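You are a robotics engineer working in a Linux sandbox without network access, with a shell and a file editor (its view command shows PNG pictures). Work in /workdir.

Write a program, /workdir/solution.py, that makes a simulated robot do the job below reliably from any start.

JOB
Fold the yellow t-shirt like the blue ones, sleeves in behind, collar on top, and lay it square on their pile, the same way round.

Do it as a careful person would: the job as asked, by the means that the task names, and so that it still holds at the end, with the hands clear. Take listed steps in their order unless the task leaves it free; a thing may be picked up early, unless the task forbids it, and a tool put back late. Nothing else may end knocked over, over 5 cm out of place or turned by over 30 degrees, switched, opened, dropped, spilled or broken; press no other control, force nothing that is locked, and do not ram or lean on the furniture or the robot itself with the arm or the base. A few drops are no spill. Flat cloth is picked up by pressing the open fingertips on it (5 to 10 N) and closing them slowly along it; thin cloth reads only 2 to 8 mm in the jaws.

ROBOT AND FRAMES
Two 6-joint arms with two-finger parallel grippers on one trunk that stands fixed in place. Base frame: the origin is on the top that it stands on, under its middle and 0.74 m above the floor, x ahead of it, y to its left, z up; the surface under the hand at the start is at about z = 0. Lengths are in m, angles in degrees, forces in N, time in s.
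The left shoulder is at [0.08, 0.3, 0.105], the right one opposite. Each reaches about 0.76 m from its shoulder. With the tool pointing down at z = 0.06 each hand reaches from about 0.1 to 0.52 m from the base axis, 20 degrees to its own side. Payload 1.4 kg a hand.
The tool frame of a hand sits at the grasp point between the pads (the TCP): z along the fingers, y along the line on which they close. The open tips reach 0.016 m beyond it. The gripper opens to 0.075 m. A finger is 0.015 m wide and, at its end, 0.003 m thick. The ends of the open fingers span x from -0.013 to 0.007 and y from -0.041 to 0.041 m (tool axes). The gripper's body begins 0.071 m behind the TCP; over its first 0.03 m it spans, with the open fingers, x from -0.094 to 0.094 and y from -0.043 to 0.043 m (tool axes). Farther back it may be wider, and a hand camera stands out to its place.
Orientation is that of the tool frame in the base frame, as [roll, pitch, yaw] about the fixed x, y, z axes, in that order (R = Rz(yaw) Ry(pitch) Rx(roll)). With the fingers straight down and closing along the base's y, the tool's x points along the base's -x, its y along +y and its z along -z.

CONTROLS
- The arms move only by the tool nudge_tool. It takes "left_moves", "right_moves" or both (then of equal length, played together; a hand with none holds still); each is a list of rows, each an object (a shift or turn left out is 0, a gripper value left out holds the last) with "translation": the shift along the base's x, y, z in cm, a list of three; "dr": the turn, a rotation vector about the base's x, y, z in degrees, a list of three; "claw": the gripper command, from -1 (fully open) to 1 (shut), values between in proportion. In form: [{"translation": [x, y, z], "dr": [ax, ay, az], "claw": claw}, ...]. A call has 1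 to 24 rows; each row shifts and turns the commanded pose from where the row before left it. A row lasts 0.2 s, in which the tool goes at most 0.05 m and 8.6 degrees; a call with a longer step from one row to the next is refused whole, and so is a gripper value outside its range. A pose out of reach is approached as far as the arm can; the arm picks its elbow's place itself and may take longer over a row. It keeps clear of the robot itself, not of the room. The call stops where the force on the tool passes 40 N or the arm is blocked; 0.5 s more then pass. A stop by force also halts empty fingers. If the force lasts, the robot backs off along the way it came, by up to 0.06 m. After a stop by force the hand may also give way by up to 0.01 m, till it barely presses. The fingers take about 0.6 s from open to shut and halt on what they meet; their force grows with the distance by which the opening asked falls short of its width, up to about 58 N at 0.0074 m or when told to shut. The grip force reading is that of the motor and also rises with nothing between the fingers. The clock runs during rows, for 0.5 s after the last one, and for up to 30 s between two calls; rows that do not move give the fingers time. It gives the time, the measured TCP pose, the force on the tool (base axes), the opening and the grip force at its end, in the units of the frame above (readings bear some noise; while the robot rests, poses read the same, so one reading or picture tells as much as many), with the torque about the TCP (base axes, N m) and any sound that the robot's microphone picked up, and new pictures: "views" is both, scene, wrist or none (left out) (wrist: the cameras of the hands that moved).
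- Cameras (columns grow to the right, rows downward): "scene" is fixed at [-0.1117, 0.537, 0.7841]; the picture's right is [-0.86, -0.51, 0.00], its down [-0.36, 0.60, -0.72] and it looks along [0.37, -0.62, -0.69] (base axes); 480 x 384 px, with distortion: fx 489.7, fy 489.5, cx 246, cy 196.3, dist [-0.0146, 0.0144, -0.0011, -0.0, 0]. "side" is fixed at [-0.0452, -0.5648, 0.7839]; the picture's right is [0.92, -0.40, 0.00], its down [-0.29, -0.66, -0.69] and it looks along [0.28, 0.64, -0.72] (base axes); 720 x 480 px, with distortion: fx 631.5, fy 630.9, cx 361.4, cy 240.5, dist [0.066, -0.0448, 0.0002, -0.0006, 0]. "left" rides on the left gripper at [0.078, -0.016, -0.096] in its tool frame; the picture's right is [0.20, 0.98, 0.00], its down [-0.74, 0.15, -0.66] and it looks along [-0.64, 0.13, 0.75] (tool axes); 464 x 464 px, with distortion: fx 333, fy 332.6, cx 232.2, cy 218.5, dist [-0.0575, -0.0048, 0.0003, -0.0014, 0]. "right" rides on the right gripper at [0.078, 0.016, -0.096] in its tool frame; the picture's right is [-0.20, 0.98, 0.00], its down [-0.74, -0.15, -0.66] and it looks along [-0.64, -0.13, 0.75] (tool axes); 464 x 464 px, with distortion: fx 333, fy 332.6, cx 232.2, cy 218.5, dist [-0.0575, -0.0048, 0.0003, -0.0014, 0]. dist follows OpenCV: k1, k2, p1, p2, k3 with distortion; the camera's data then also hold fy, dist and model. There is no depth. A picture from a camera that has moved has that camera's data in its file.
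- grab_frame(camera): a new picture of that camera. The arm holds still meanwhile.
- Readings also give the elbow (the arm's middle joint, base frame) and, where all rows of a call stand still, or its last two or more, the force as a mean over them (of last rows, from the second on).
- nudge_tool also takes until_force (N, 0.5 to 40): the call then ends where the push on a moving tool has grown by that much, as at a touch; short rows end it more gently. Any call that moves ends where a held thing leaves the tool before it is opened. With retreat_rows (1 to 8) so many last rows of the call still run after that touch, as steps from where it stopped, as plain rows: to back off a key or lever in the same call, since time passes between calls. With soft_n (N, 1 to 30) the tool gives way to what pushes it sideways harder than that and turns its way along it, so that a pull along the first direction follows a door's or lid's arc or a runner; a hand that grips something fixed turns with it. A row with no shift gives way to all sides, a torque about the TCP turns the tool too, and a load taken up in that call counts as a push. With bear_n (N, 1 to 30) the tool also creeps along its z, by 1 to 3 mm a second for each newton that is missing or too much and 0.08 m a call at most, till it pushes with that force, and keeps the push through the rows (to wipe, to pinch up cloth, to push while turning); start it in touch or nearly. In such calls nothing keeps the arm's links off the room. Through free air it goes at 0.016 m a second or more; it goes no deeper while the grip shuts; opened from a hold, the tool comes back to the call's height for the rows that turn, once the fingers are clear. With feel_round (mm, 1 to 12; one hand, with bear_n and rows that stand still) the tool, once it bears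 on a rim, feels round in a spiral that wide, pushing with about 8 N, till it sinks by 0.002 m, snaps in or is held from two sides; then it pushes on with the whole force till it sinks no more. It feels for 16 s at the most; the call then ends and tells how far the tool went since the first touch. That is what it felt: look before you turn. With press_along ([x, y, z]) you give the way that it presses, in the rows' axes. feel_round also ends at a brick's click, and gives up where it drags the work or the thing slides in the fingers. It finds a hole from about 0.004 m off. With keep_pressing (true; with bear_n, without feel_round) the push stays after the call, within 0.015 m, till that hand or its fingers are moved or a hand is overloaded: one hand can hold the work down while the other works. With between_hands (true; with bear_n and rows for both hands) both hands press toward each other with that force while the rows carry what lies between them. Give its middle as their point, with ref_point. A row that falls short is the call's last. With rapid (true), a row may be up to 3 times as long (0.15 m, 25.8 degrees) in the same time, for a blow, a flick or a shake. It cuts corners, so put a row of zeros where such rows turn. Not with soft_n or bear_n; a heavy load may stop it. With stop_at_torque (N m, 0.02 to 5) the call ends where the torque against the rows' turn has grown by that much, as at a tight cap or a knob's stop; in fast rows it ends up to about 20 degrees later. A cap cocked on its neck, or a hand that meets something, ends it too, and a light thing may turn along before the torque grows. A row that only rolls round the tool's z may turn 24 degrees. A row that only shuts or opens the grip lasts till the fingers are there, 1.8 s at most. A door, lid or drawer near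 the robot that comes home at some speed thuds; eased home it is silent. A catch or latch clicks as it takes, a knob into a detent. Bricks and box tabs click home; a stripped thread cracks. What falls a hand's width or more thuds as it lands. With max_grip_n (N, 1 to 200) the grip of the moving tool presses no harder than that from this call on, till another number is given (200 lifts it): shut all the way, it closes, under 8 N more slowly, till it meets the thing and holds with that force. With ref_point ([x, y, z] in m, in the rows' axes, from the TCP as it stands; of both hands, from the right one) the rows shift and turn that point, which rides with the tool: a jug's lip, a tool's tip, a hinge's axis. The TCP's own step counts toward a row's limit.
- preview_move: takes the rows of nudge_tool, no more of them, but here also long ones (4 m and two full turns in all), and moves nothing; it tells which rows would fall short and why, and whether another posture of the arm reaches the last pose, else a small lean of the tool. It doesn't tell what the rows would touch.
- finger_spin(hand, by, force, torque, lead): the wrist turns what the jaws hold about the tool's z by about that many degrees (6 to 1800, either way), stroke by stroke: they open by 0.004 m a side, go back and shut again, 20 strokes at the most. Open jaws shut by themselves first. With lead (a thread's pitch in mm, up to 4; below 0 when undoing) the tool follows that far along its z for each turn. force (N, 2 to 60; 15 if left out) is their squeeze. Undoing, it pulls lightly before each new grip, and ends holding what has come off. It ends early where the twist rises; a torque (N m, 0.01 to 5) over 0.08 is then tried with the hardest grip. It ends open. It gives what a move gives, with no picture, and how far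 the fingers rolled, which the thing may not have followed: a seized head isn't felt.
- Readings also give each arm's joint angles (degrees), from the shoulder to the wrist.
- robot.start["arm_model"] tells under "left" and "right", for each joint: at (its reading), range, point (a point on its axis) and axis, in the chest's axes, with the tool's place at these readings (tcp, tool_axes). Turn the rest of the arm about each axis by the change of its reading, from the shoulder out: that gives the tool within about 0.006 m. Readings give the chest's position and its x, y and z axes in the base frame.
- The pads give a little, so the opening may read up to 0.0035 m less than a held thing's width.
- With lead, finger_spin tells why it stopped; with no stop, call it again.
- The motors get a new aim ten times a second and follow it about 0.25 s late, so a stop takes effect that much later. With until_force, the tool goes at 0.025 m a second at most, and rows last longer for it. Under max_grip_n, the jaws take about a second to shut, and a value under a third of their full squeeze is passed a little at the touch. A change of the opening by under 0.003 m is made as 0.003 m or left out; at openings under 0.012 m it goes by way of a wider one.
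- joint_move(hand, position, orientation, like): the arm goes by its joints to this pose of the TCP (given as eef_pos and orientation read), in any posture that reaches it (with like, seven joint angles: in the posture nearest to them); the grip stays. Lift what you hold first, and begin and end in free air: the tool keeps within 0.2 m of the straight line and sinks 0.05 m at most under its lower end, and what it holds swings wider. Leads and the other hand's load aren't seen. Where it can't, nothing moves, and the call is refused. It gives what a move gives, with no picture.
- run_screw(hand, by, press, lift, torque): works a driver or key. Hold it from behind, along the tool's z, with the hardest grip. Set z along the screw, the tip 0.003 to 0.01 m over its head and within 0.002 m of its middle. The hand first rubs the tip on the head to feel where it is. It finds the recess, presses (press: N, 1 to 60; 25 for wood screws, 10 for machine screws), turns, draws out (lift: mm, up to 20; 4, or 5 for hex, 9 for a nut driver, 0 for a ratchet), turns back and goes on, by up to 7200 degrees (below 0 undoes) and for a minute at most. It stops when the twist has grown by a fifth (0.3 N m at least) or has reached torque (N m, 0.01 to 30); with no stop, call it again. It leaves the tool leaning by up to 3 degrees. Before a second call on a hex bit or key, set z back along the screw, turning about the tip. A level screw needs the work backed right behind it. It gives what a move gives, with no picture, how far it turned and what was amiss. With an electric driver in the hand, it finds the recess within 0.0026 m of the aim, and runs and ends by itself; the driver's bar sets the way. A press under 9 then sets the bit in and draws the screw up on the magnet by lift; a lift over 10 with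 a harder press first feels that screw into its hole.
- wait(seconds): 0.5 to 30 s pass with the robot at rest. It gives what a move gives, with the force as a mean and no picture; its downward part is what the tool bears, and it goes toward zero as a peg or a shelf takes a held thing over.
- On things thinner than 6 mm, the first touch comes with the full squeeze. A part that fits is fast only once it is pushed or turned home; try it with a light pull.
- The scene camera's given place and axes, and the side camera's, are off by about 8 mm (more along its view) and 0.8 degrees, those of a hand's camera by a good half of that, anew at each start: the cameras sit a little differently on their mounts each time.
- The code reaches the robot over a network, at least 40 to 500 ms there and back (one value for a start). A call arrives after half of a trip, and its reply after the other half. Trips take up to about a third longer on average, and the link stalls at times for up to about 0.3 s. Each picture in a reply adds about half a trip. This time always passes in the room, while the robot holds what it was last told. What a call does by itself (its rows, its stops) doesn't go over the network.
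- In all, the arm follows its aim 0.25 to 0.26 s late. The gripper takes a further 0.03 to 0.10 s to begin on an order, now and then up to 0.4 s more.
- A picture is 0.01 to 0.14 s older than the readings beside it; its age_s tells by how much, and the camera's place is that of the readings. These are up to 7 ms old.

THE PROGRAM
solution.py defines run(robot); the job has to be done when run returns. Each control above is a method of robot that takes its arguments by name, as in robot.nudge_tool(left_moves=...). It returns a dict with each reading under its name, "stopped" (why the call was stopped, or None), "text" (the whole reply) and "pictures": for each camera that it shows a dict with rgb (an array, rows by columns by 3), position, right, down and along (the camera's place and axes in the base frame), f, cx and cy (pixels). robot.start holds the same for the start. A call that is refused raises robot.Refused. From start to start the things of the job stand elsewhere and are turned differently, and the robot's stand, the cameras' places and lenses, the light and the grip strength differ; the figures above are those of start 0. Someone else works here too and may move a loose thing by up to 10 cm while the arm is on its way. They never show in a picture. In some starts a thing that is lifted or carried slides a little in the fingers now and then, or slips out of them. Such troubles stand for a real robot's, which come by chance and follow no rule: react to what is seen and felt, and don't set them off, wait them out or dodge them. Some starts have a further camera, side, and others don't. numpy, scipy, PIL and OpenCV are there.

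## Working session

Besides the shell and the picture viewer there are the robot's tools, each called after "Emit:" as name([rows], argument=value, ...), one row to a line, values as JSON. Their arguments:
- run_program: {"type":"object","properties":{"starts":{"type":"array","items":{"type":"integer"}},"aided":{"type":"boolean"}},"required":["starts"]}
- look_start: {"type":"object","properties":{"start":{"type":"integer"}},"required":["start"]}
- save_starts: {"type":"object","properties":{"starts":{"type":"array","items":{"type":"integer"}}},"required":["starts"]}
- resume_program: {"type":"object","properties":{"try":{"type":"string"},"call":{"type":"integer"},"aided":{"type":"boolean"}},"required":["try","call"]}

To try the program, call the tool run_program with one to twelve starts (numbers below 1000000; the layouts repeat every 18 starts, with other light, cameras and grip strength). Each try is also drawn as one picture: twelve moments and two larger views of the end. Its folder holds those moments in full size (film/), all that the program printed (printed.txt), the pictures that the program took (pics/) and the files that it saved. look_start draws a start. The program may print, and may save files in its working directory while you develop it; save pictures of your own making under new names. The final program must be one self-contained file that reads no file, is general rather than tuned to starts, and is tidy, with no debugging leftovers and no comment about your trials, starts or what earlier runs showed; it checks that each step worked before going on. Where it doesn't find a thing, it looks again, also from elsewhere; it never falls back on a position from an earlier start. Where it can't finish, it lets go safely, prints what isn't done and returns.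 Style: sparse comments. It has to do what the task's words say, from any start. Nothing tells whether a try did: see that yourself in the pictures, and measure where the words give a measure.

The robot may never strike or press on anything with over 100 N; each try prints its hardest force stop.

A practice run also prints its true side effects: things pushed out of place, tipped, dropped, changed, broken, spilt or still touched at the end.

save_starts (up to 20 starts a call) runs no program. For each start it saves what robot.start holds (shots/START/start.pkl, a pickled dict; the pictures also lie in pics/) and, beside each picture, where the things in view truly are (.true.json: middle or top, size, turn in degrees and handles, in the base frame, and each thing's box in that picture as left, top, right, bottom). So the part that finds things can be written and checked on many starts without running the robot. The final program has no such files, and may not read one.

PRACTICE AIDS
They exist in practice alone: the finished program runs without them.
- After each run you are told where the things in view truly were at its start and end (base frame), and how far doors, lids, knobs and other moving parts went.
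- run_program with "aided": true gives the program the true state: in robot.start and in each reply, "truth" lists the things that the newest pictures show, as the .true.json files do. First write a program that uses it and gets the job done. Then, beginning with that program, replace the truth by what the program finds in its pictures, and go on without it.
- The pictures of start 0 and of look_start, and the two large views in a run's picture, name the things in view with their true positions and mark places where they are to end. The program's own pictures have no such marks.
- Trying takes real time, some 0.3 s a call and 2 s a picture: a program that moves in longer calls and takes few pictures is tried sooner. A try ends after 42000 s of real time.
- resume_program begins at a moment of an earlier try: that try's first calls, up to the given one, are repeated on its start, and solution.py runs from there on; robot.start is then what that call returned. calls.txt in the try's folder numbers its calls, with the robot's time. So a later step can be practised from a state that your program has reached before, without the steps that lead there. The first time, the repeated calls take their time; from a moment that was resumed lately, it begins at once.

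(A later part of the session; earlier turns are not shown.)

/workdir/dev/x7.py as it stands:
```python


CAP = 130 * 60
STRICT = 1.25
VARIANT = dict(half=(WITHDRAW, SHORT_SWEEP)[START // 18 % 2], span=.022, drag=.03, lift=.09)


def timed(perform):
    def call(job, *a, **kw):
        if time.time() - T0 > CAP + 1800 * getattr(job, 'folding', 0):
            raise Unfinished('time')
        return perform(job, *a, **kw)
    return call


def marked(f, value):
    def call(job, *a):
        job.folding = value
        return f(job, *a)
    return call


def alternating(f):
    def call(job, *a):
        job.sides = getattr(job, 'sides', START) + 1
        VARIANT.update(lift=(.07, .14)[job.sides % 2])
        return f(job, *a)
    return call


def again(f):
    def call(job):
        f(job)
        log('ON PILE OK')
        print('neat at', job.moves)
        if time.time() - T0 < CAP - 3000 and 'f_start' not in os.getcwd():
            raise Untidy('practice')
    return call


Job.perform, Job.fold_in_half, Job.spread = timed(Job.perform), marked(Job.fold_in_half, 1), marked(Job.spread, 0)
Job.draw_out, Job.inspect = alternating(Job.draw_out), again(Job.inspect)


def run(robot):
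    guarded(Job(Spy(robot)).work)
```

```bash
cd /workdir; wc -l src/*.py dev/x7.py dev/common.py dev/devlog.py; cat src/g_job.py
```

```text
   163 src/a_kin.py
   298 src/b_plan.py
   341 src/c_cam.py
   267 src/d_rig.py
   213 src/e_shirt.py
   135 src/f_room.py
   476 src/g_job.py
    46 dev/x7.py
    46 dev/common.py
    43 dev/devlog.py
  2028 total


# The job: spread the t-shirt face down, fold in both sides, fold it in half and lay it on the pile.

MOST_MOVES = 90


class Untidy(Exception):
    """The cloth doesn't lie as the next step needs it, so it has to be spread anew."""


def assignments(grasps, *later):
    """The ways to share the grasps among the hands, the easiest first."""
    stations = [([g.held for g in grasps], [g.inward for g in grasps]), *later]
    costs = {hands: sum(holding_cost(hands, *s) for s in stations)
             + sum(dist(g.held, foot(h)[:2]) for h, g in zip(hands, grasps)) for hands in choices(len(grasps))}
    return [{h: grasps[hands.index(h)] for h in HANDS if h in hands}
            for hands in sorted(costs, key=costs.get) if costs[hands] < min(costs.values()) + 20]


def expected_pair(frame, apart, deeper=0., wider=0.):
    return [Grasp(frame((x, deeper)), frame.v, wider=wider) for x in (-apart / 2, apart / 2)]


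def side_by_side(pair, costs):
    """The ways to share a pair of grasps among the hands, the easier first."""
    return [dict(zip(HANDS, pair[::s])) for cost, s in sorted(zip(costs, (1, -1))) if cost < 250]


class Job:
    def __init__(self, robot):
        self.rig = Rig(robot)
        self.room = self.shape = self.grasps = self.kept = None
        self.place = np.array([.3, 0])
        self.anchors, self.released, self.shunned = [], [], []
        self.moves = self.misses = self.drapes = self.lays = self.repeats = self.pulls = 0

    def observe(self, radius=.28, height=None):
        rig = self.rig
        views = rig.look(dist(GRID, self.place) < radius)
        for _ in range(6):
            shape = Shape(rig, views, height)
            if shape.area < .01:
                region = rig.table
            elif len(views) == 2:
                region = shape.depth > -.04
            elif shape.hidden.sum() > 25 and len(views) < 8:
                region = morph(shape.hidden, cv2.MORPH_DILATE, .025)
            else:
                break
            views += rig.look(region, views)
        else:
            raise Unfinished('the yellow t-shirt was not found')
        if self.follow_pile(views):
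            shape = Shape(rig, views, height)
        self.shape, self.place = shape, shape.middle
        shape.deeper = .006 * min(self.misses, 2)
        shape.shun(self.shunned)
        note(self, views, shape)

    def follow_pile(self, views):
        """Measures the pile anew if enough of it shows, and looks again if it seems to have been moved."""
        rig = self.rig
        for again in (True, False):
            seen = Pile(views, rig.table, rig.pile)
            astray = (seen.mask & (abs(rig.pile.outside(GRID) - .085) < .05)).sum() * CELL ** 2 > .001
            log('PILE score %.2f' % seen.score, 'astray' * bool(astray), 'moved', rig.pile.frame.own(seen.middle), 'turn %.0f' % np.degrees(wrap(angle(seen.way) - angle(rig.pile.way))))
            if seen.score < .22 and not astray:
                return False
            if not again or seen.apart(rig.pile) < .02:
                break
            views = views + rig.look(np.minimum(seen.outside(GRID), rig.pile.outside(GRID)) < .04, views)
        rig.pile = seen
        if seen.apart(self.room.pile) > .02:
            self.room = Room(rig)
        return True

    def feasible(self, options, release):
        """The hands, path and postures of the first option that the arms can reach."""
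        for grasps, path in options:
            Q = self.rig.plan(grasps, path, release)
            if Q is not None:
                return grasps, path, Q
        return None

    def perform(self, plan, release=SWEEP, pace=.025, turn_back=False):
        """Carries out the plan, if there is one."""
        if plan is None:
            return False
        if self.moves >= MOST_MOVES:
            raise Unfinished('the t-shirt could not be folded neatly and stacked')
        self.grasps, path, Q = plan
        self.moves += 1
        self.kept = self.rig.handle(self.grasps, Q, release, pace, turn_back)
        if self.kept is None:
            self.misses += 1
            self.shunned += [g.edge for g in self.grasps.values()] * (self.misses > 1)
        else:
            self.misses, self.shunned = 0, []
            self.released = [path[-1][h][0][:2] for h in self.kept]
        return True

    def act(self, options, release=SWEEP, **manner):
        return self.perform(self.feasible(options, release), release, **manner)

    def leeway(self):
        """A factor on all tolerances, which grows as the moves run out."""
        return 1 + hinge(self.moves / MOST_MOVES - .5)

    def shuns(self, grasps):
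        return sum(dist(g.edge, p) < .03 for g in grasps for p in self.shunned)

    # Spreading.

    def laying_path(self, grasps, span, length, frame):
        """Lifts the cloth till it hangs free, then draws it down onto the table."""
        held = [g.held for g in grasps.values()]
        middle, half = np.mean(held, 0), (held[0] - held[-1]) / 2
        turn, jaws, twists = laying_turns(grasps, frame)
        start = frame((0, length + .02))
        top, low = length + .03 + .6 * self.rig.ground(start, .06), .05 + self.rig.ground(middle)
        stops = [(middle + (start - middle) * t ** 1.5, low + (top - low) * min(1, 1.25 * t), t)
                 for t in np.linspace(0, 1, 6)[1:]]
        stops += [(start + (frame((0, .045)) - start) * t, top + (.035 - top) * t, 1) for t in np.linspace(0, 1, 6)[1:]]
        slant, path = -span / 2 * (frame.u @ frame.v) * at(frame.v, 1), []
        for m, z, t in stops:
            arm = at(heading(angle(half) + turn * t) * (dist(half, 0) * (1 - t) + span / 2 * t)) + t * min(z / .15, 1) * slant
            path.append({h: (at(m, z) + SIDE[h] * arm, rotated(g.inward, twists[h] * t)) for h, g in grasps.items()})
        return path + [{h: (at(frame((SIDE[h] * (span / 2 - .005 * (span > 0)), 0)), .01), jaws[h]) for h in grasps}]

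    def lay(self, grasps, span, length, frame):
        """Lays the cloth down in this frame, if the arms can reach."""
        if not self.act([(grasps, self.laying_path(grasps, span, length, frame))], pace=.04):
            return False
        if self.kept and length > .2:
            self.place, self.pulls = frame((0, length / 2)), 0
        if self.kept is not None:
            self.drapes = self.drapes + 1 if len(grasps) == len(self.kept) == 1 else 0
        return True

    def lay_out(self, grasps, span, length):
        """Lays the cloth where both hands can get at its corners."""
        frames = lay_frames()
        cost = self.room.floor(frames, lattice(max(.17, .85 * span), .01, length))
        cost += 1.5 * dist(frames((0, length / 2)), (.27, 0))
        pairs = [[(s * (span / 2 + .02), 0), (s * .115, .275)] for s in (1, -1)] if span else [[(0, 0), (0, length)]]
        for pair in pairs:
            cost += easiest(([frames(p) for p in pair], [None] * 2))
            cost += sum(self.room.crowding(frames(p), .08) for p in pair) / 4 / len(pairs)
        log('LAY', 'span %.3f cost %.1f' % (span, cost.min()))
        return any(self.lay(hands, span, length, frames[i]) for hands in assignments(grasps)
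                   for i in best_frames(frames, cost + laying_cost(frames, hands, span, length), 25))

    def pinching_cost(self, found):
        grasps = [g for g, _, _ in found]
        return easiest(([g.held for g in grasps], [g.inward for g in grasps])) + 10 * self.shuns(grasps) + sum(
            doubt + 30 * self.rig.hazard(g.edge, g.inward) ** 2
            + (2 + 3 * self.lays) * any(dist(g.edge, p) < .06 for p in self.released) for g, _, doubt in found)

    def just_held(self, found):
        return all(any(dist(g.edge, p) < .06 for p in self.released) for g, _, _ in found)

    def hang_by_side(self, lie, insistence):
        """Hangs the t-shirt from one side's hem corner and cuff, and lays it down, face down if it can."""
        sites, plans, slant = self.room.sites, [], heading(np.radians((17, 17, 14.5, 19.5)[self.lays % 4]))
        for s in (1, -1):
            found = [lie.grasp((name, s)) for name in ('hem', 'cuff')]
            again = all(found) and self.just_held(found)
            if not all(found) or again and self.repeats > 1:
                continue
            (first, hem, _), (second, cuff, _) = found
            span, base = dist(hem, cuff) + .025, self.room.costs - self.room.costs.min() + self.pinching_cost(found)
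            for (awkward, grasps), flip in product(zip((0, 12), assignments([first, second])), (1, -1)):
                shirts = Frame(sites.origin, flip * sites.u, sites.v)
                line = unit(cuff - hem) * (1 if grasps['left'] is second else -1)
                frames = Frame(shirts((hem + cuff) / 2), shirts.direction(line), shirts.direction(slant * (-s, 1)))
                cost = base + awkward + laying_cost(frames, grasps, span, .41) + insistence * (flip * lie.face() > 0)
                plans += [(cost[i], grasps, span, frames[i], [(p, shirts[i](p)) for p in (hem, cuff)], again, sites[i], flip)
                          for i in best_frames(frames, cost, 60)]
        for cost, grasps, span, frame, anchors, again, site, flip in sorted(plans, key=lambda plan: plan[0])[:12]:
            log('SIDE LAY cost %.1f span %.3f face' % (cost, span), lie.face(), 'then', flip * lie.face(), *[a[0] for a in anchors], 'site', site(CENTRE), np.degrees(angle(site.v)).round(), 'slant %.1f again %d' % (np.degrees(angle(slant)), again))
            if cost < 140 and self.lay(grasps, span, .41, frame):
                self.anchors, self.repeats = anchors * (self.kept == HANDS), again * (self.repeats + 1)
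                return True
        self.repeats = 0
        return False

    def draw_out(self, lie, flat):
        """Lifts an edge of the outspread t-shirt, pulls it taut and draws the t-shirt a little way by it."""
        plans, shirt = [], lie.frame
        drag, aside, turn = (g.ravel() for g in np.meshgrid(np.arange(VARIANT['drag'], .17, .02), (-.3, 0, .3), np.linspace(-1.5, 1.5, 5)))
        for names, out in EDGES:
            found = [lie.grasp(name, .3) for name in names]
            if not all(found):
                continue
            (first, a, _), (second, b, _) = found
            middle, far, span = (a + b) / 2, CENTRE - .12 * out, dist(a, b) + VARIANT['span']
            pulls = drag[:, None] * (shirt.direction(out) + aside[:, None] * shirt.direction(across(out)))
            edges = upright(lie.place(far) + shirt.direction(middle - far) + pulls, rotated(shirt.v, turn * drag))
            shirts = upright(edges(-middle), edges.v)
            gain = sum(np.clip(lie.lack(name), 0, 1.6) ** 2 for name in names) + (1 - lie.size) @ abs(out) / .06
            base = (self.room.folding_cost(shirts) - self.room.costs.min()) / (1 if flat else 2)
            base += (30 * self.just_held(found) - 25 * gain) * (not flat)
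            base += self.pinching_cost([(g, p, 0) for g, p, _ in found]) + drag * (150 + 200 * abs(aside) + 50 * abs(turn))
            for awkward, grasps in zip((0, 12), assignments([first, second])):
                line = unit(b - a) * (1 if grasps['left'] is second else -1)
                frames = Frame(edges.origin, edges.direction(line), edges.direction(-out))
                cost = base + awkward + laying_cost(frames, grasps, span, VARIANT['lift'])
                plans += [(cost[i], grasps, span, frames[i], shirts[i](CENTRE), names, gain, drag[i], aside[i], turn[i]) for i in best_frames(frames, cost, 40)]
        for cost, grasps, span, frame, place, names, *more in sorted(plans, key=lambda plan: plan[0])[:5]:
            log('PULL cost %.1f span %.3f' % (cost, span), names[1], 'gain, drag, aside, turn', np.array(more), 'lift', VARIANT['lift'])
            if cost < (90 if flat else 40) and self.lay(grasps, span, VARIANT['lift'], frame):
                self.place = place
                return True
        return False

    def hang_by_pair(self, lie):
        """Hangs the t-shirt from two known points, such that one side's hem corner and cuff come to lie free."""
        options = []
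        for found in combinations([g for g in map(lie.grasp, POINTS) if g], 2):
            (first, a, _), (second, b, _) = found
            normal = across(unit(b - a))
            free = max(min(exposure(POINTS[name, s][0], normal, (a - CENTRE) @ normal) for name in ('hem', 'cuff'))
                       for s in (1, -1))
            cost = self.pinching_cost(found) + 12 * self.just_held(found)
            if dist(a, b) > .22 and free > .012 and cost < 25:
                length = abs((OUTLINE - a) @ normal).max()
                options.append((cost - 100 * min(free, .05), [first, second], min(dist(a, b) + .015, .43), length))
        log('PAIR', len(options))
        return any(self.lay_out(*option[1:]) for option in sorted(options, key=lambda o: o[0])[:2])

    def hang_by_tips(self):
        """The end that hangs lowest is a corner, and what hangs lowest from a corner is the one opposite."""
        shape, released = self.shape, self.released
        cost = .3 * shape.bluntness + .004 * np.minimum(*(reach_cost(h, shape.rim) for h in HANDS))
        if len(released) == 1:
            ends = [shape.grasp(cost + s * dist(shape.rim, released[0])) for s in (1, -1)]
            length = dist(ends[0].edge, ends[1].edge)
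            log('TIPS', 'length %.3f' % length)
            if length > (.35 if self.drapes > 1 else .395) and self.pinching_cost([(g, 0, 0) for g in ends]) < 30:
                if self.lay_out(ends, min(length - .003, .43), .27):
                    return True
            if self.drapes < 3:
                cost = cost - dist(shape.rim, released[0])
            else:
                released, self.drapes = [g.edge for g in ends], 0
        if len(released) == 2:
            aside = abs((shape.rim - released[0]) @ across(unit(released[1] - released[0])))
            cost = cost - aside + sum(hinge(.12 - dist(shape.rim, p)) for p in released)
        cost = cost + 10 * (self.rig.hazard(shape.rim, shape.inward) >= 1)
        for _ in range(6):
            grasp = shape.grasp(cost)
            if cost.min() < 5 and self.lay_out([grasp], 0, .44):
                return True
            cost = cost + (dist(shape.rim, grasp.edge) < .05)
        return False

    def hang_by_middle(self):
        """Picks the cloth up with both fingers on it, which leaves what lies under it in place."""
        rig, points = self.rig, self.shape.points
        cost = .003 * np.minimum(*(reach_cost(h, points) for h in HANDS)) - lookup(self.shape.depth, points)
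        p = points[(cost + hinge(.04 - abs(rig.pile.outside(points)))).argmin()]
        level = rig.ground(p) - .006 * (1 + min(self.misses, 2))
        log('MIDDLE')
        return any(self.lay_out([Grasp(p - .009 * d, d, level, 0)], 0, .4) for d in (across(unit(p)), unit(p)))

    def spread(self):
        """Works on till the t-shirt lies flat and face down where it can be folded."""
        self.lays = self.pulls = 0
        while True:
            lie, self.anchors = Lie(self.shape, self.anchors), []
            log('LIE area %.3f error %.1f flap %.2f wrinkles %.0f rough %.2f size' % (self.shape.area, 1000 * lie.error, lie.flap, 1000 * self.shape.wrinkles, lie.roughness()), lie.size, 'at', lie.frame(CENTRE), np.degrees(angle(lie.frame.v)).round(), 'print', self.shape.print is not None, 'face', lie.face())
            flat = lie.roughness() < self.leeway() + .05 * hinge(self.lays - 1)
            if lie.face() < 0 and lie.unfolded and flat and self.can_finish(lie):
                return lie
            known = lie.known and self.lays < 6
            if known and lie.face() < 0 and lie.unfolded and self.shape.area > .093 and self.pulls < 3 and self.draw_out(lie, flat):
                self.pulls += self.kept is not None
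            elif known and self.hang_by_side(lie, 80 if lie.roughness() < 1.3 else 20 + 15 * self.lays):
                self.lays += self.kept is not None
            elif known and self.hang_by_pair(lie):
                self.lays += self.lays > 0
            elif self.hang_by_tips() or self.hang_by_middle():
                self.lays = min(self.lays, 2)
            else:
                raise Unfinished('the yellow t-shirt is out of reach')
            self.observe()

    # Folding.

    def folding_path(self, grasps, on, normal, height, arch):
        """Takes the grasped points over a line to their mirror images."""
        path = []
        for t in np.linspace(0, 1, 7)[1:]:
            path.append({})
            for h, g in grasps.items():
                d, goal = (g.held - on) @ normal, mirrored(g.inward, 0, normal)
                jaws = rotated(g.inward, t * wrap(angle(goal) - angle(g.inward), np.pi)) if t < 1 else goal
                z = self.rig.ground(g.held) * (1 - t) + height + arch * d * np.sin(np.pi * t)
                path[-1][h] = at(g.held - t * (2 * d + g.slack) * normal, z), jaws
        return path

    def side_tips(self, shirt, size, s, first=True):
        """Pinches at the hem corner and cuff of one side, as far as they lie beyond the line of its fold."""
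        tips = []
        for name, out in (('hem', (s * .85, -.53)), ('cuff', (s * .96, .27))):
            own, inward = POINTS[name, s]
            g = self.shape.grasp_tip(shirt(own * size), shirt.direction(out), .055, -.6 * s * shirt.u)
            g.slack = first * .6 * np.clip(s * (own + BITE * inward - shirt.own(g.held))[0], 0, .03)
            tips += [g] * bool(s * shirt.own(g.edge)[0] > FOLD + (.02 if first else .03))
        return tips

    def side_options(self, shirt, s, tips, height):
        on, normal = shirt((s * FOLD, 0)), s * shirt.u
        ends = [mirrored(g.held, on, normal) for g in tips], [mirrored(g.inward, 0, normal) for g in tips]
        return ((hands, self.folding_path(hands, on, normal, height, .9)) for hands in assignments(tips, ends))

    def towing_options(self, how, pair):
        pulls = np.linspace(0, abs(how.shift), 5)[1:]
        for grasps in side_by_side(pair(how.towed, PAIR), self.room.towing_costs(how)):
            yield grasps, [{h: (at(g.pinched - d * g.inward, z), g.inward) for h, g in grasps.items()}
                           for d, z in zip(pulls, (.022, .022, .022, .012))]

    def doubling_options(self, how, pair):
        for grasps in side_by_side(pair(how.collar, PAIR, .006), self.room.doubling_costs(how)):
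            yield grasps, self.folding_path(grasps, how.collar((0, how.line)), -how.collar.v, .022, .7)

    def halving_plan(self, strip, length, pair):
        """The easiest way to fold the strip in half such that the pile can be reached afterwards, and its first move."""
        ways = [Halving(strip, length, shift) for shift in Halving.SHIFTS]
        for how in sorted(ways, key=self.room.halving_cost)[:6]:
            log('HALVING %.2f cost %.0f' % (how.shift, self.room.halving_cost(how)))
            plan = (self.feasible(self.carrying_options(how.packet, PACKET[1], expected_pair), WITHDRAW)
                    and self.feasible(self.doubling_options(how, expected_pair if how.shift else pair), VARIANT['half']))
            if plan and how.shift:
                plan = self.feasible(self.towing_options(how, pair), VARIANT['half'])
            if plan:
                return how, plan
        return None, None

    def can_finish(self, lie):
        """Whether the t-shirt could be folded where it lies and then be brought to the pile."""
        shirt = lie.frame
        log('FOLDING COST', self.room.folding_cost(shirt), self.room.costs.min())
        if self.room.folding_cost(shirt) > self.room.costs.min() + 60 + 15 * self.lays:
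            return False
        sides = {s: self.side_tips(shirt, lie.size, s) for s in (1, -1)}
        if all(len(tips) == 2 and self.feasible(self.side_options(shirt, s, tips, .015), SWEEP) for s, tips in sides.items()):
            if all(self.halving_plan(shirt, STRIP, expected_pair)):
                return True
        self.room.avoid(shirt)
        return False

    def follow(self, shirt, kept):
        """The t-shirt's frame, shifted so that a part of its rim that wasn't handled lies on the rim again."""
        frames, moved = nearby(shirt(CENTRE), shirt.v, .04, .15)
        misfit = np.mean([np.log1p((lookup(self.shape.depth, frames(p - CENTRE)) / .006) ** 2) for p in kept], 0)
        best = (misfit + 4 * moved).argmin()
        log('FOLLOW', shirt.own(frames.origin[best]) - CENTRE, 'turn %.2f misfit %.2f' % (frames.v[best] @ shirt.u, misfit[best]))
        if misfit[best] > 1.2:
            raise Untidy('the t-shirt has shifted')
        return upright(frames[best](-CENTRE), frames.v[best])

    def fold_side(self, shirt, size, s, height):
        for tries in range(5):
            tips = self.side_tips(shirt, size, s, not tries)
            if not tips:
                return shirt
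            rim = shirt.own(self.shape.rim[::5])
            log('FOLD SIDE', s, [shirt.own(g.edge) for g in tips])
            if tries == 4 or not self.act(self.side_options(shirt, s, tips, height)):
                break
            self.observe(.26, .008)
            shirt = self.follow(shirt, rim[s * rim[:, 0] < .05])
        raise Untidy('a side is not folded in')

    def fold_in_half(self, way):
        for _ in range(6):
            box = Box(self.shape, way)
            log('BOX', box.size, 'filled %.2f jut %.3f crooked %.3f wrinkles %.0f' % (box.filled, box.jut, box.crooked, 1000 * self.shape.wrinkles), 'rough %.2f' % box.unevenness())
            if box.unevenness() > STRICT * self.leeway():
                break
            how, plan = self.halving_plan(box.frame, box.size[1], self.shape.grasp_pair)
            if not self.perform(plan, VARIANT['half'], turn_back=True):
                break
            log('TOW' if how.shift else 'HALF')
            if self.kept:
                self.place = box.middle + how.shift * box.way if how.shift else how.packet((0, PACKET[1] / 2))
            self.observe(.18, .014)
            packet = Box(self.shape, -box.way)
            if packet.size[1] < .3:
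                return packet
        raise Untidy('the t-shirt is not folded in half')

    def fold(self, lie):
        shirt = lie.frame
        first = min((1, -1), key=lambda s: min((dist(shirt((s * .15, .15)), p) for p in self.released), default=0))
        shirt = self.fold_side(shirt, lie.size, first, .011)
        shirt = self.fold_side(shirt, lie.size, -first, .018)
        return self.fold_in_half(shirt.v)

    # Stacking.

    def carrying_path(self, grasps, end, target, length):
        """Peels one end up till the cloth hangs free, then draws it down onto the pile."""
        held = np.array([g.pinched for g in grasps.values()])
        ends = np.array([target(end.own(p)) for p in held])
        turn, middle, last = swing(held[0] - held[1], ends[0] - ends[1]), held.mean(0), ends.mean(0)
        top, hang = Pile.HEIGHT, length - .011 - end.own(middle)[1]
        lifted, start, high = middle + .8 * hang * end.v, last + (hang + .035) * target.v, top + hang + .035
        stops = [(middle + (lifted - middle) * t ** 1.3, .02 + (high - .02) * t, 0) for t in (.25, .5, .75, 1)]
        stops += [(lifted + (start - lifted) * t, high, t) for t in (.2, .4, .6, .8, .96, 1)]
        stops += [(last + (v + .005) * target.v, top + v, 1) for v in np.linspace(hang + .02, .045, 4)]
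        path = [{h: (at(m + rotated(p - middle, turn * t), z), rotated(end.v, turn * t)) for h, p in zip(grasps, held)}
                for m, z, t in stops]
        return path + [{h: (at(p, top + .018), target.v) for h, p in zip(grasps, ends)}]

    def carrying_options(self, packet, length, pair, ends=(True, False)):
        """By the collar end the hands hold every layer shut; by the folded edge the shoulders may open a little."""
        ways = [(cost, collar, s) for collar in ends for s, cost in zip((1, -1), self.room.carrying_costs(packet, length, collar))]
        for (cost, collar, s), apart in product(sorted(ways)[:3], (PAIR, PAIR - .006)):
            end, target = (end_of(frame, length, collar) for frame in (packet, self.rig.pile.berth(length + .012 * collar - .004 * (not collar))))
            grasps = dict(zip(HANDS, pair(end, apart + .008 * (not collar), 0, .015 * collar)[::s]))
            for g in grasps.values():
                g.thickness = .004 if collar else g.thickness
            log('BY', 'collar' if collar else 'fold', s, 'cost %.0f' % cost)
            if cost < 250:
                yield grasps, self.carrying_path(grasps, end, target, length)

    def carry(self, box):
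        """Takes the folded cloth to the pile, if it is neat."""
        rig = self.rig
        for _ in range(5):
            report(self, box)
            if max(box.roughness(PACKET - (.008, 0)), box.off_centre() / .022) > 1.3 * STRICT * self.leeway():
                break
            region = rig.pile.outside(GRID) < .05
            views = rig.look(region)
            self.follow_pile(views + rig.look(region, views))
            log('CARRY')
            options = self.carrying_options(box.frame, box.size[1], self.shape.grasp_pair, (True, False)[self.misses % 2:])
            if not self.act(options, WITHDRAW, turn_back=True):
                break
            if self.kept == HANDS:
                return
            self.observe(.16, .014)
            box = Box(self.shape, box.way)
        raise Untidy('the folded t-shirt was not brought to the pile')

    def inspect(self):
        """Checks that the cloth lies neatly and square on the pile."""
        self.place = self.rig.pile.middle
        self.observe(.15, Pile.HEIGHT + .014)
        pile = self.rig.pile
        box = Box(self.shape, pile.way)
        turn = abs(wrap(angle(box.way) - angle(pile.way)))
        edges = abs(pile.frame.own(box.middle)) + abs(box.size * (1 + .5 * turn) - PACKET) / 2
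        report(self, box, 'mis %.2f' % max(edges.max() / .022, turn / .17))
        if max(edges.max() / .022, turn / .17, box.roughness(PACKET), box.off_centre() / .025) > self.leeway():
            raise Untidy('the folded t-shirt does not lie neatly on the pile')

    def work(self):
        shape = Shape(self.rig, self.rig.survey())
        self.room, self.place = Room(self.rig), shape.middle if shape.area else self.place
        self.observe(.2)
        while True:
            try:
                self.carry(self.fold(self.spread()))
                return self.inspect()
            except Untidy as why:
                log('UNTIDY', why)
                self.moves += 1
                if self.moves > MOST_MOVES - 10:
                    raise Unfinished(why)
                self.released, self.drapes = [], 0
                self.observe(.22)
```

```bash
cd /workdir; cat src/f_room.py
```

```text
# Choosing where on the table to work.

FOLD, STRIP, LAP = .087, .37, .01
PACKET = np.array([.172, .189])


def lay_frames():
    """Every way to lay a held edge down: its middle, its direction from right to left, and the way the cloth trails."""
    x, y, a, s = (g.ravel() for g in np.meshgrid(np.arange(.06, .6, .02), np.arange(-.44, .45, .02),
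                                                 np.radians(np.arange(-30, 211, 10)), (1, -1)))
    return Frame(np.c_[x, y], heading(a), s[:, None] * across(heading(a)))


def best_frames(frames, cost, within):
    """The cheapest frames, each clearly apart from those before it."""
    limit, cost = cost.min() + within, cost.copy()
    for _ in range(5):
        i = cost.argmin()
        if cost[i] < limit:
            yield i
        cost[dist(frames.origin, frames.origin[i]) + .25 * dist(frames.v, frames.v[i]) < .08] = np.inf


def lattice(width, first, last):
    return list(product(np.linspace(-.5, .5, 5) * width, np.linspace(first, last, 7)))


def swing(start, end):
    """How far the line from the right hand to the left one turns without the arms crossing."""
    return wrap(angle(end) - np.pi / 2) - wrap(angle(start) - np.pi / 2)


def laying_turns(grasps, frame):
    """How far the hands swing round each other in a lay, and for each the jaws' last direction and their turn."""
    two = len(grasps) == 2
    turn = swing(grasps['left'].held - grasps['right'].held, frame.u) if two else 0
    jaws = {h: unit(frame.direction((-.7 * SIDE[h] * two, 1))) for h in grasps}
    return turn, jaws, {h: turn + wrap(angle(jaws[h]) - angle(g.inward) - turn, np.pi) for h, g in grasps.items()}


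def laying_cost(frames, grasps, span, length):
    turn, jaws, twists = laying_turns(grasps, frames)
    ends = {h: frames((SIDE[h] * span / 2, 0)) for h in grasps}
    starts = {h: p + (length + .02) * frames.v for h, p in ends.items()}
    cost = sum(holding_cost(tuple(grasps), [ends[h] - t * jaws[h] for h in grasps], jaws.values()) for t in (0, .04)) / 2
    for h, g in grasps.items():
        r = dist(starts[h], foot(h)[:2])
        cost += (hinge(r - .58) / .03) ** 2 + (hinge(.24 - r) / .03) ** 2 + (hinge(.07 - starts[h][:, 0]) / .03) ** 2
        cost += .3 * wrist_turn(h, g.held, g.inward, ends[h], twists[h])
    hanging = np.array([frames((t * span, length + .02)) for t in np.linspace(-.6, .6, 7)])
    cost += (hinge(.045 - np.minimum(dist(hanging, 0) - POLE[0, 3], gap_to_bases(at(hanging)) + .02).min(0)) / .008) ** 2
    return cost + (crossing_cost(*starts.values()) + .3 * turn ** 2 if len(grasps) == 2 else 0)


def end_of(packet, length, collar):
    """The frame on a packet's collar end or on its folded edge, looking inward."""
    return upright(packet((0, length)), -packet.v) if collar else packet


class Halving:
    """Folding a strip's collar over onto its hem, after towing the strip along the table by one of its ends."""
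    SHIFTS = .035 * np.arange(-7, 6)

    def __init__(self, strip, length, shift):
        self.shift, self.line = shift, length / 2 + LAP
        self.towed = strip if shift < 0 else upright(strip((0, length)), -strip.v)
        self.collar = upright(strip((0, length + shift)), -strip.v)
        self.packet = upright(self.collar((0, self.line + .013)), -strip.v)


class Room:
    """How well each place suits the folding, given the table, what lies on it and the arms' reach."""

    def __init__(self, rig):
        self.pile = rig.pile
        self.unfit = blur(600 * hinge(.01 - depth_in(rig.table)) + 25 * rig.ground(GRID, .015) / Pile.HEIGHT
                          + 40 * (TO_STAND < 0) + 150 * rig.clutter, 4)
        landing = {}
        for collar, s in product((True, False), (1, -1)):
            end = end_of(self.pile.berth(PACKET[1]), PACKET[1], collar)
            keys = {h: [key(at(end((-s * SIDE[h] * PAIR / 2, v)), z), end.v, SIDE_BY_SIDE[kind])
                        for v, z, kind in ((.2, .24, RELEASE), (.095, .14, LOOSE), (.015, .06, RELEASE))] for h in HANDS}
            landing[collar, s] = .4 * solve(rig, keys, close=True)[2] + 35 * (not collar)
        self.landing = {how: min(cost - min(landing.values()), 100) for how, cost in landing.items()}
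        log('LANDING', np.round(list(landing.values())))
        x, y, a = np.meshgrid(np.arange(.14, .58, .015), np.arange(-.39, .4, .015), np.arange(24) * np.pi / 12, indexing='ij')
        sites = upright(np.stack([x, y], -1) - CENTRE[1] * heading(a), heading(a))
        cost = self.folding_cost(sites)
        cost = ndimage.gaussian_filter(cost.clip(0, cost.min() + 120), (.8, .8, .45), mode=('nearest', 'nearest', 'wrap'))
        self.sites, self.costs = (part[cost < cost.min() + 70] for part in (sites, cost))

    def avoid(self, shirt):
        self.costs += 20 * (dist(self.sites(CENTRE), shirt(CENTRE)) + .2 * dist(self.sites.v, shirt.v) < .06)

    def floor(self, frame, points):
        return np.mean([lookup(self.unfit, frame(p)) for p in points], 0)

    def crowding(self, p, room):
        return np.clip((room - self.pile.outside(p)) / .001, 0, 40)

    def folding_cost(self, shirt):
        """How hard it is to fold a t-shirt that lies in this frame and to bring it to the pile."""
        cost = 2 * self.floor(shirt, lattice(.2, -.03, .4)) + self.floor(shirt, along(OUTLINE, .08))
        for s in (1, -1):
            ends = [POINTS[name, s][0] - (s * .012, 0) for name in ('hem', 'cuff')]
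            places, folded = [shirt(p) for p in ends], [shirt((2 * s * FOLD - u, v)) for u, v in ends]
            cost = cost + easiest((places, [shirt.u] * 2), (folded, [shirt.u] * 2))
            cost = cost + sum(np.minimum(self.crowding(p, .06), 15 + hinge(self.pile.outside(p) + .035) / .001) for p in places)
        return cost + np.min([self.halving_cost(Halving(shirt, STRIP, shift)) for shift in Halving.SHIFTS], 0)

    def pair_costs(self, end, *stations):
        """Costs of holding an end at places along the strip, with the left hand on the left and on the right."""
        cost = sum(self.crowding(end((u, v)), .045 if v else .055) for u in (-.07, .07) for v, _ in stations)
        return [cost + sum(weight * pair_cost(end((0, v + .012)), s * end.v) for v, weight in stations) for s in (1, -1)]

    def towing_costs(self, how):
        return self.pair_costs(how.towed, (0, 1), (-abs(how.shift), .3))

    def doubling_costs(self, how):
        return self.pair_costs(how.collar, (0, 1), (how.line, .1), (2 * how.line - .025, .4))

    def carrying_costs(self, packet, length, collar):
        end, way = end_of(packet, length, collar), self.pile.way * (-1 if collar else 1)
        turns = {s: angle(s * way) - angle(s * end.v) for s in (1, -1)}
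        return [cost + self.landing[collar, s] + 2 * turn ** 2 + (hinge(abs(turn) - 2.3) / .13) ** 2
                for (s, turn), cost in zip(turns.items(), self.pair_costs(end, (0, 1)))]

    def halving_cost(self, how):
        cost = np.minimum(*self.doubling_costs(how))
        cost = cost + np.min([self.carrying_costs(how.packet, PACKET[1], collar) for collar in (True, False)], (0, 1))
        if how.shift:
            cost = cost + 10 + 10 * (how.shift > 0) + 20 * abs(how.shift) + np.minimum(*self.towing_costs(how))
        return cost + 3 * self.floor(how.packet, lattice(.2, 0, .2))
```

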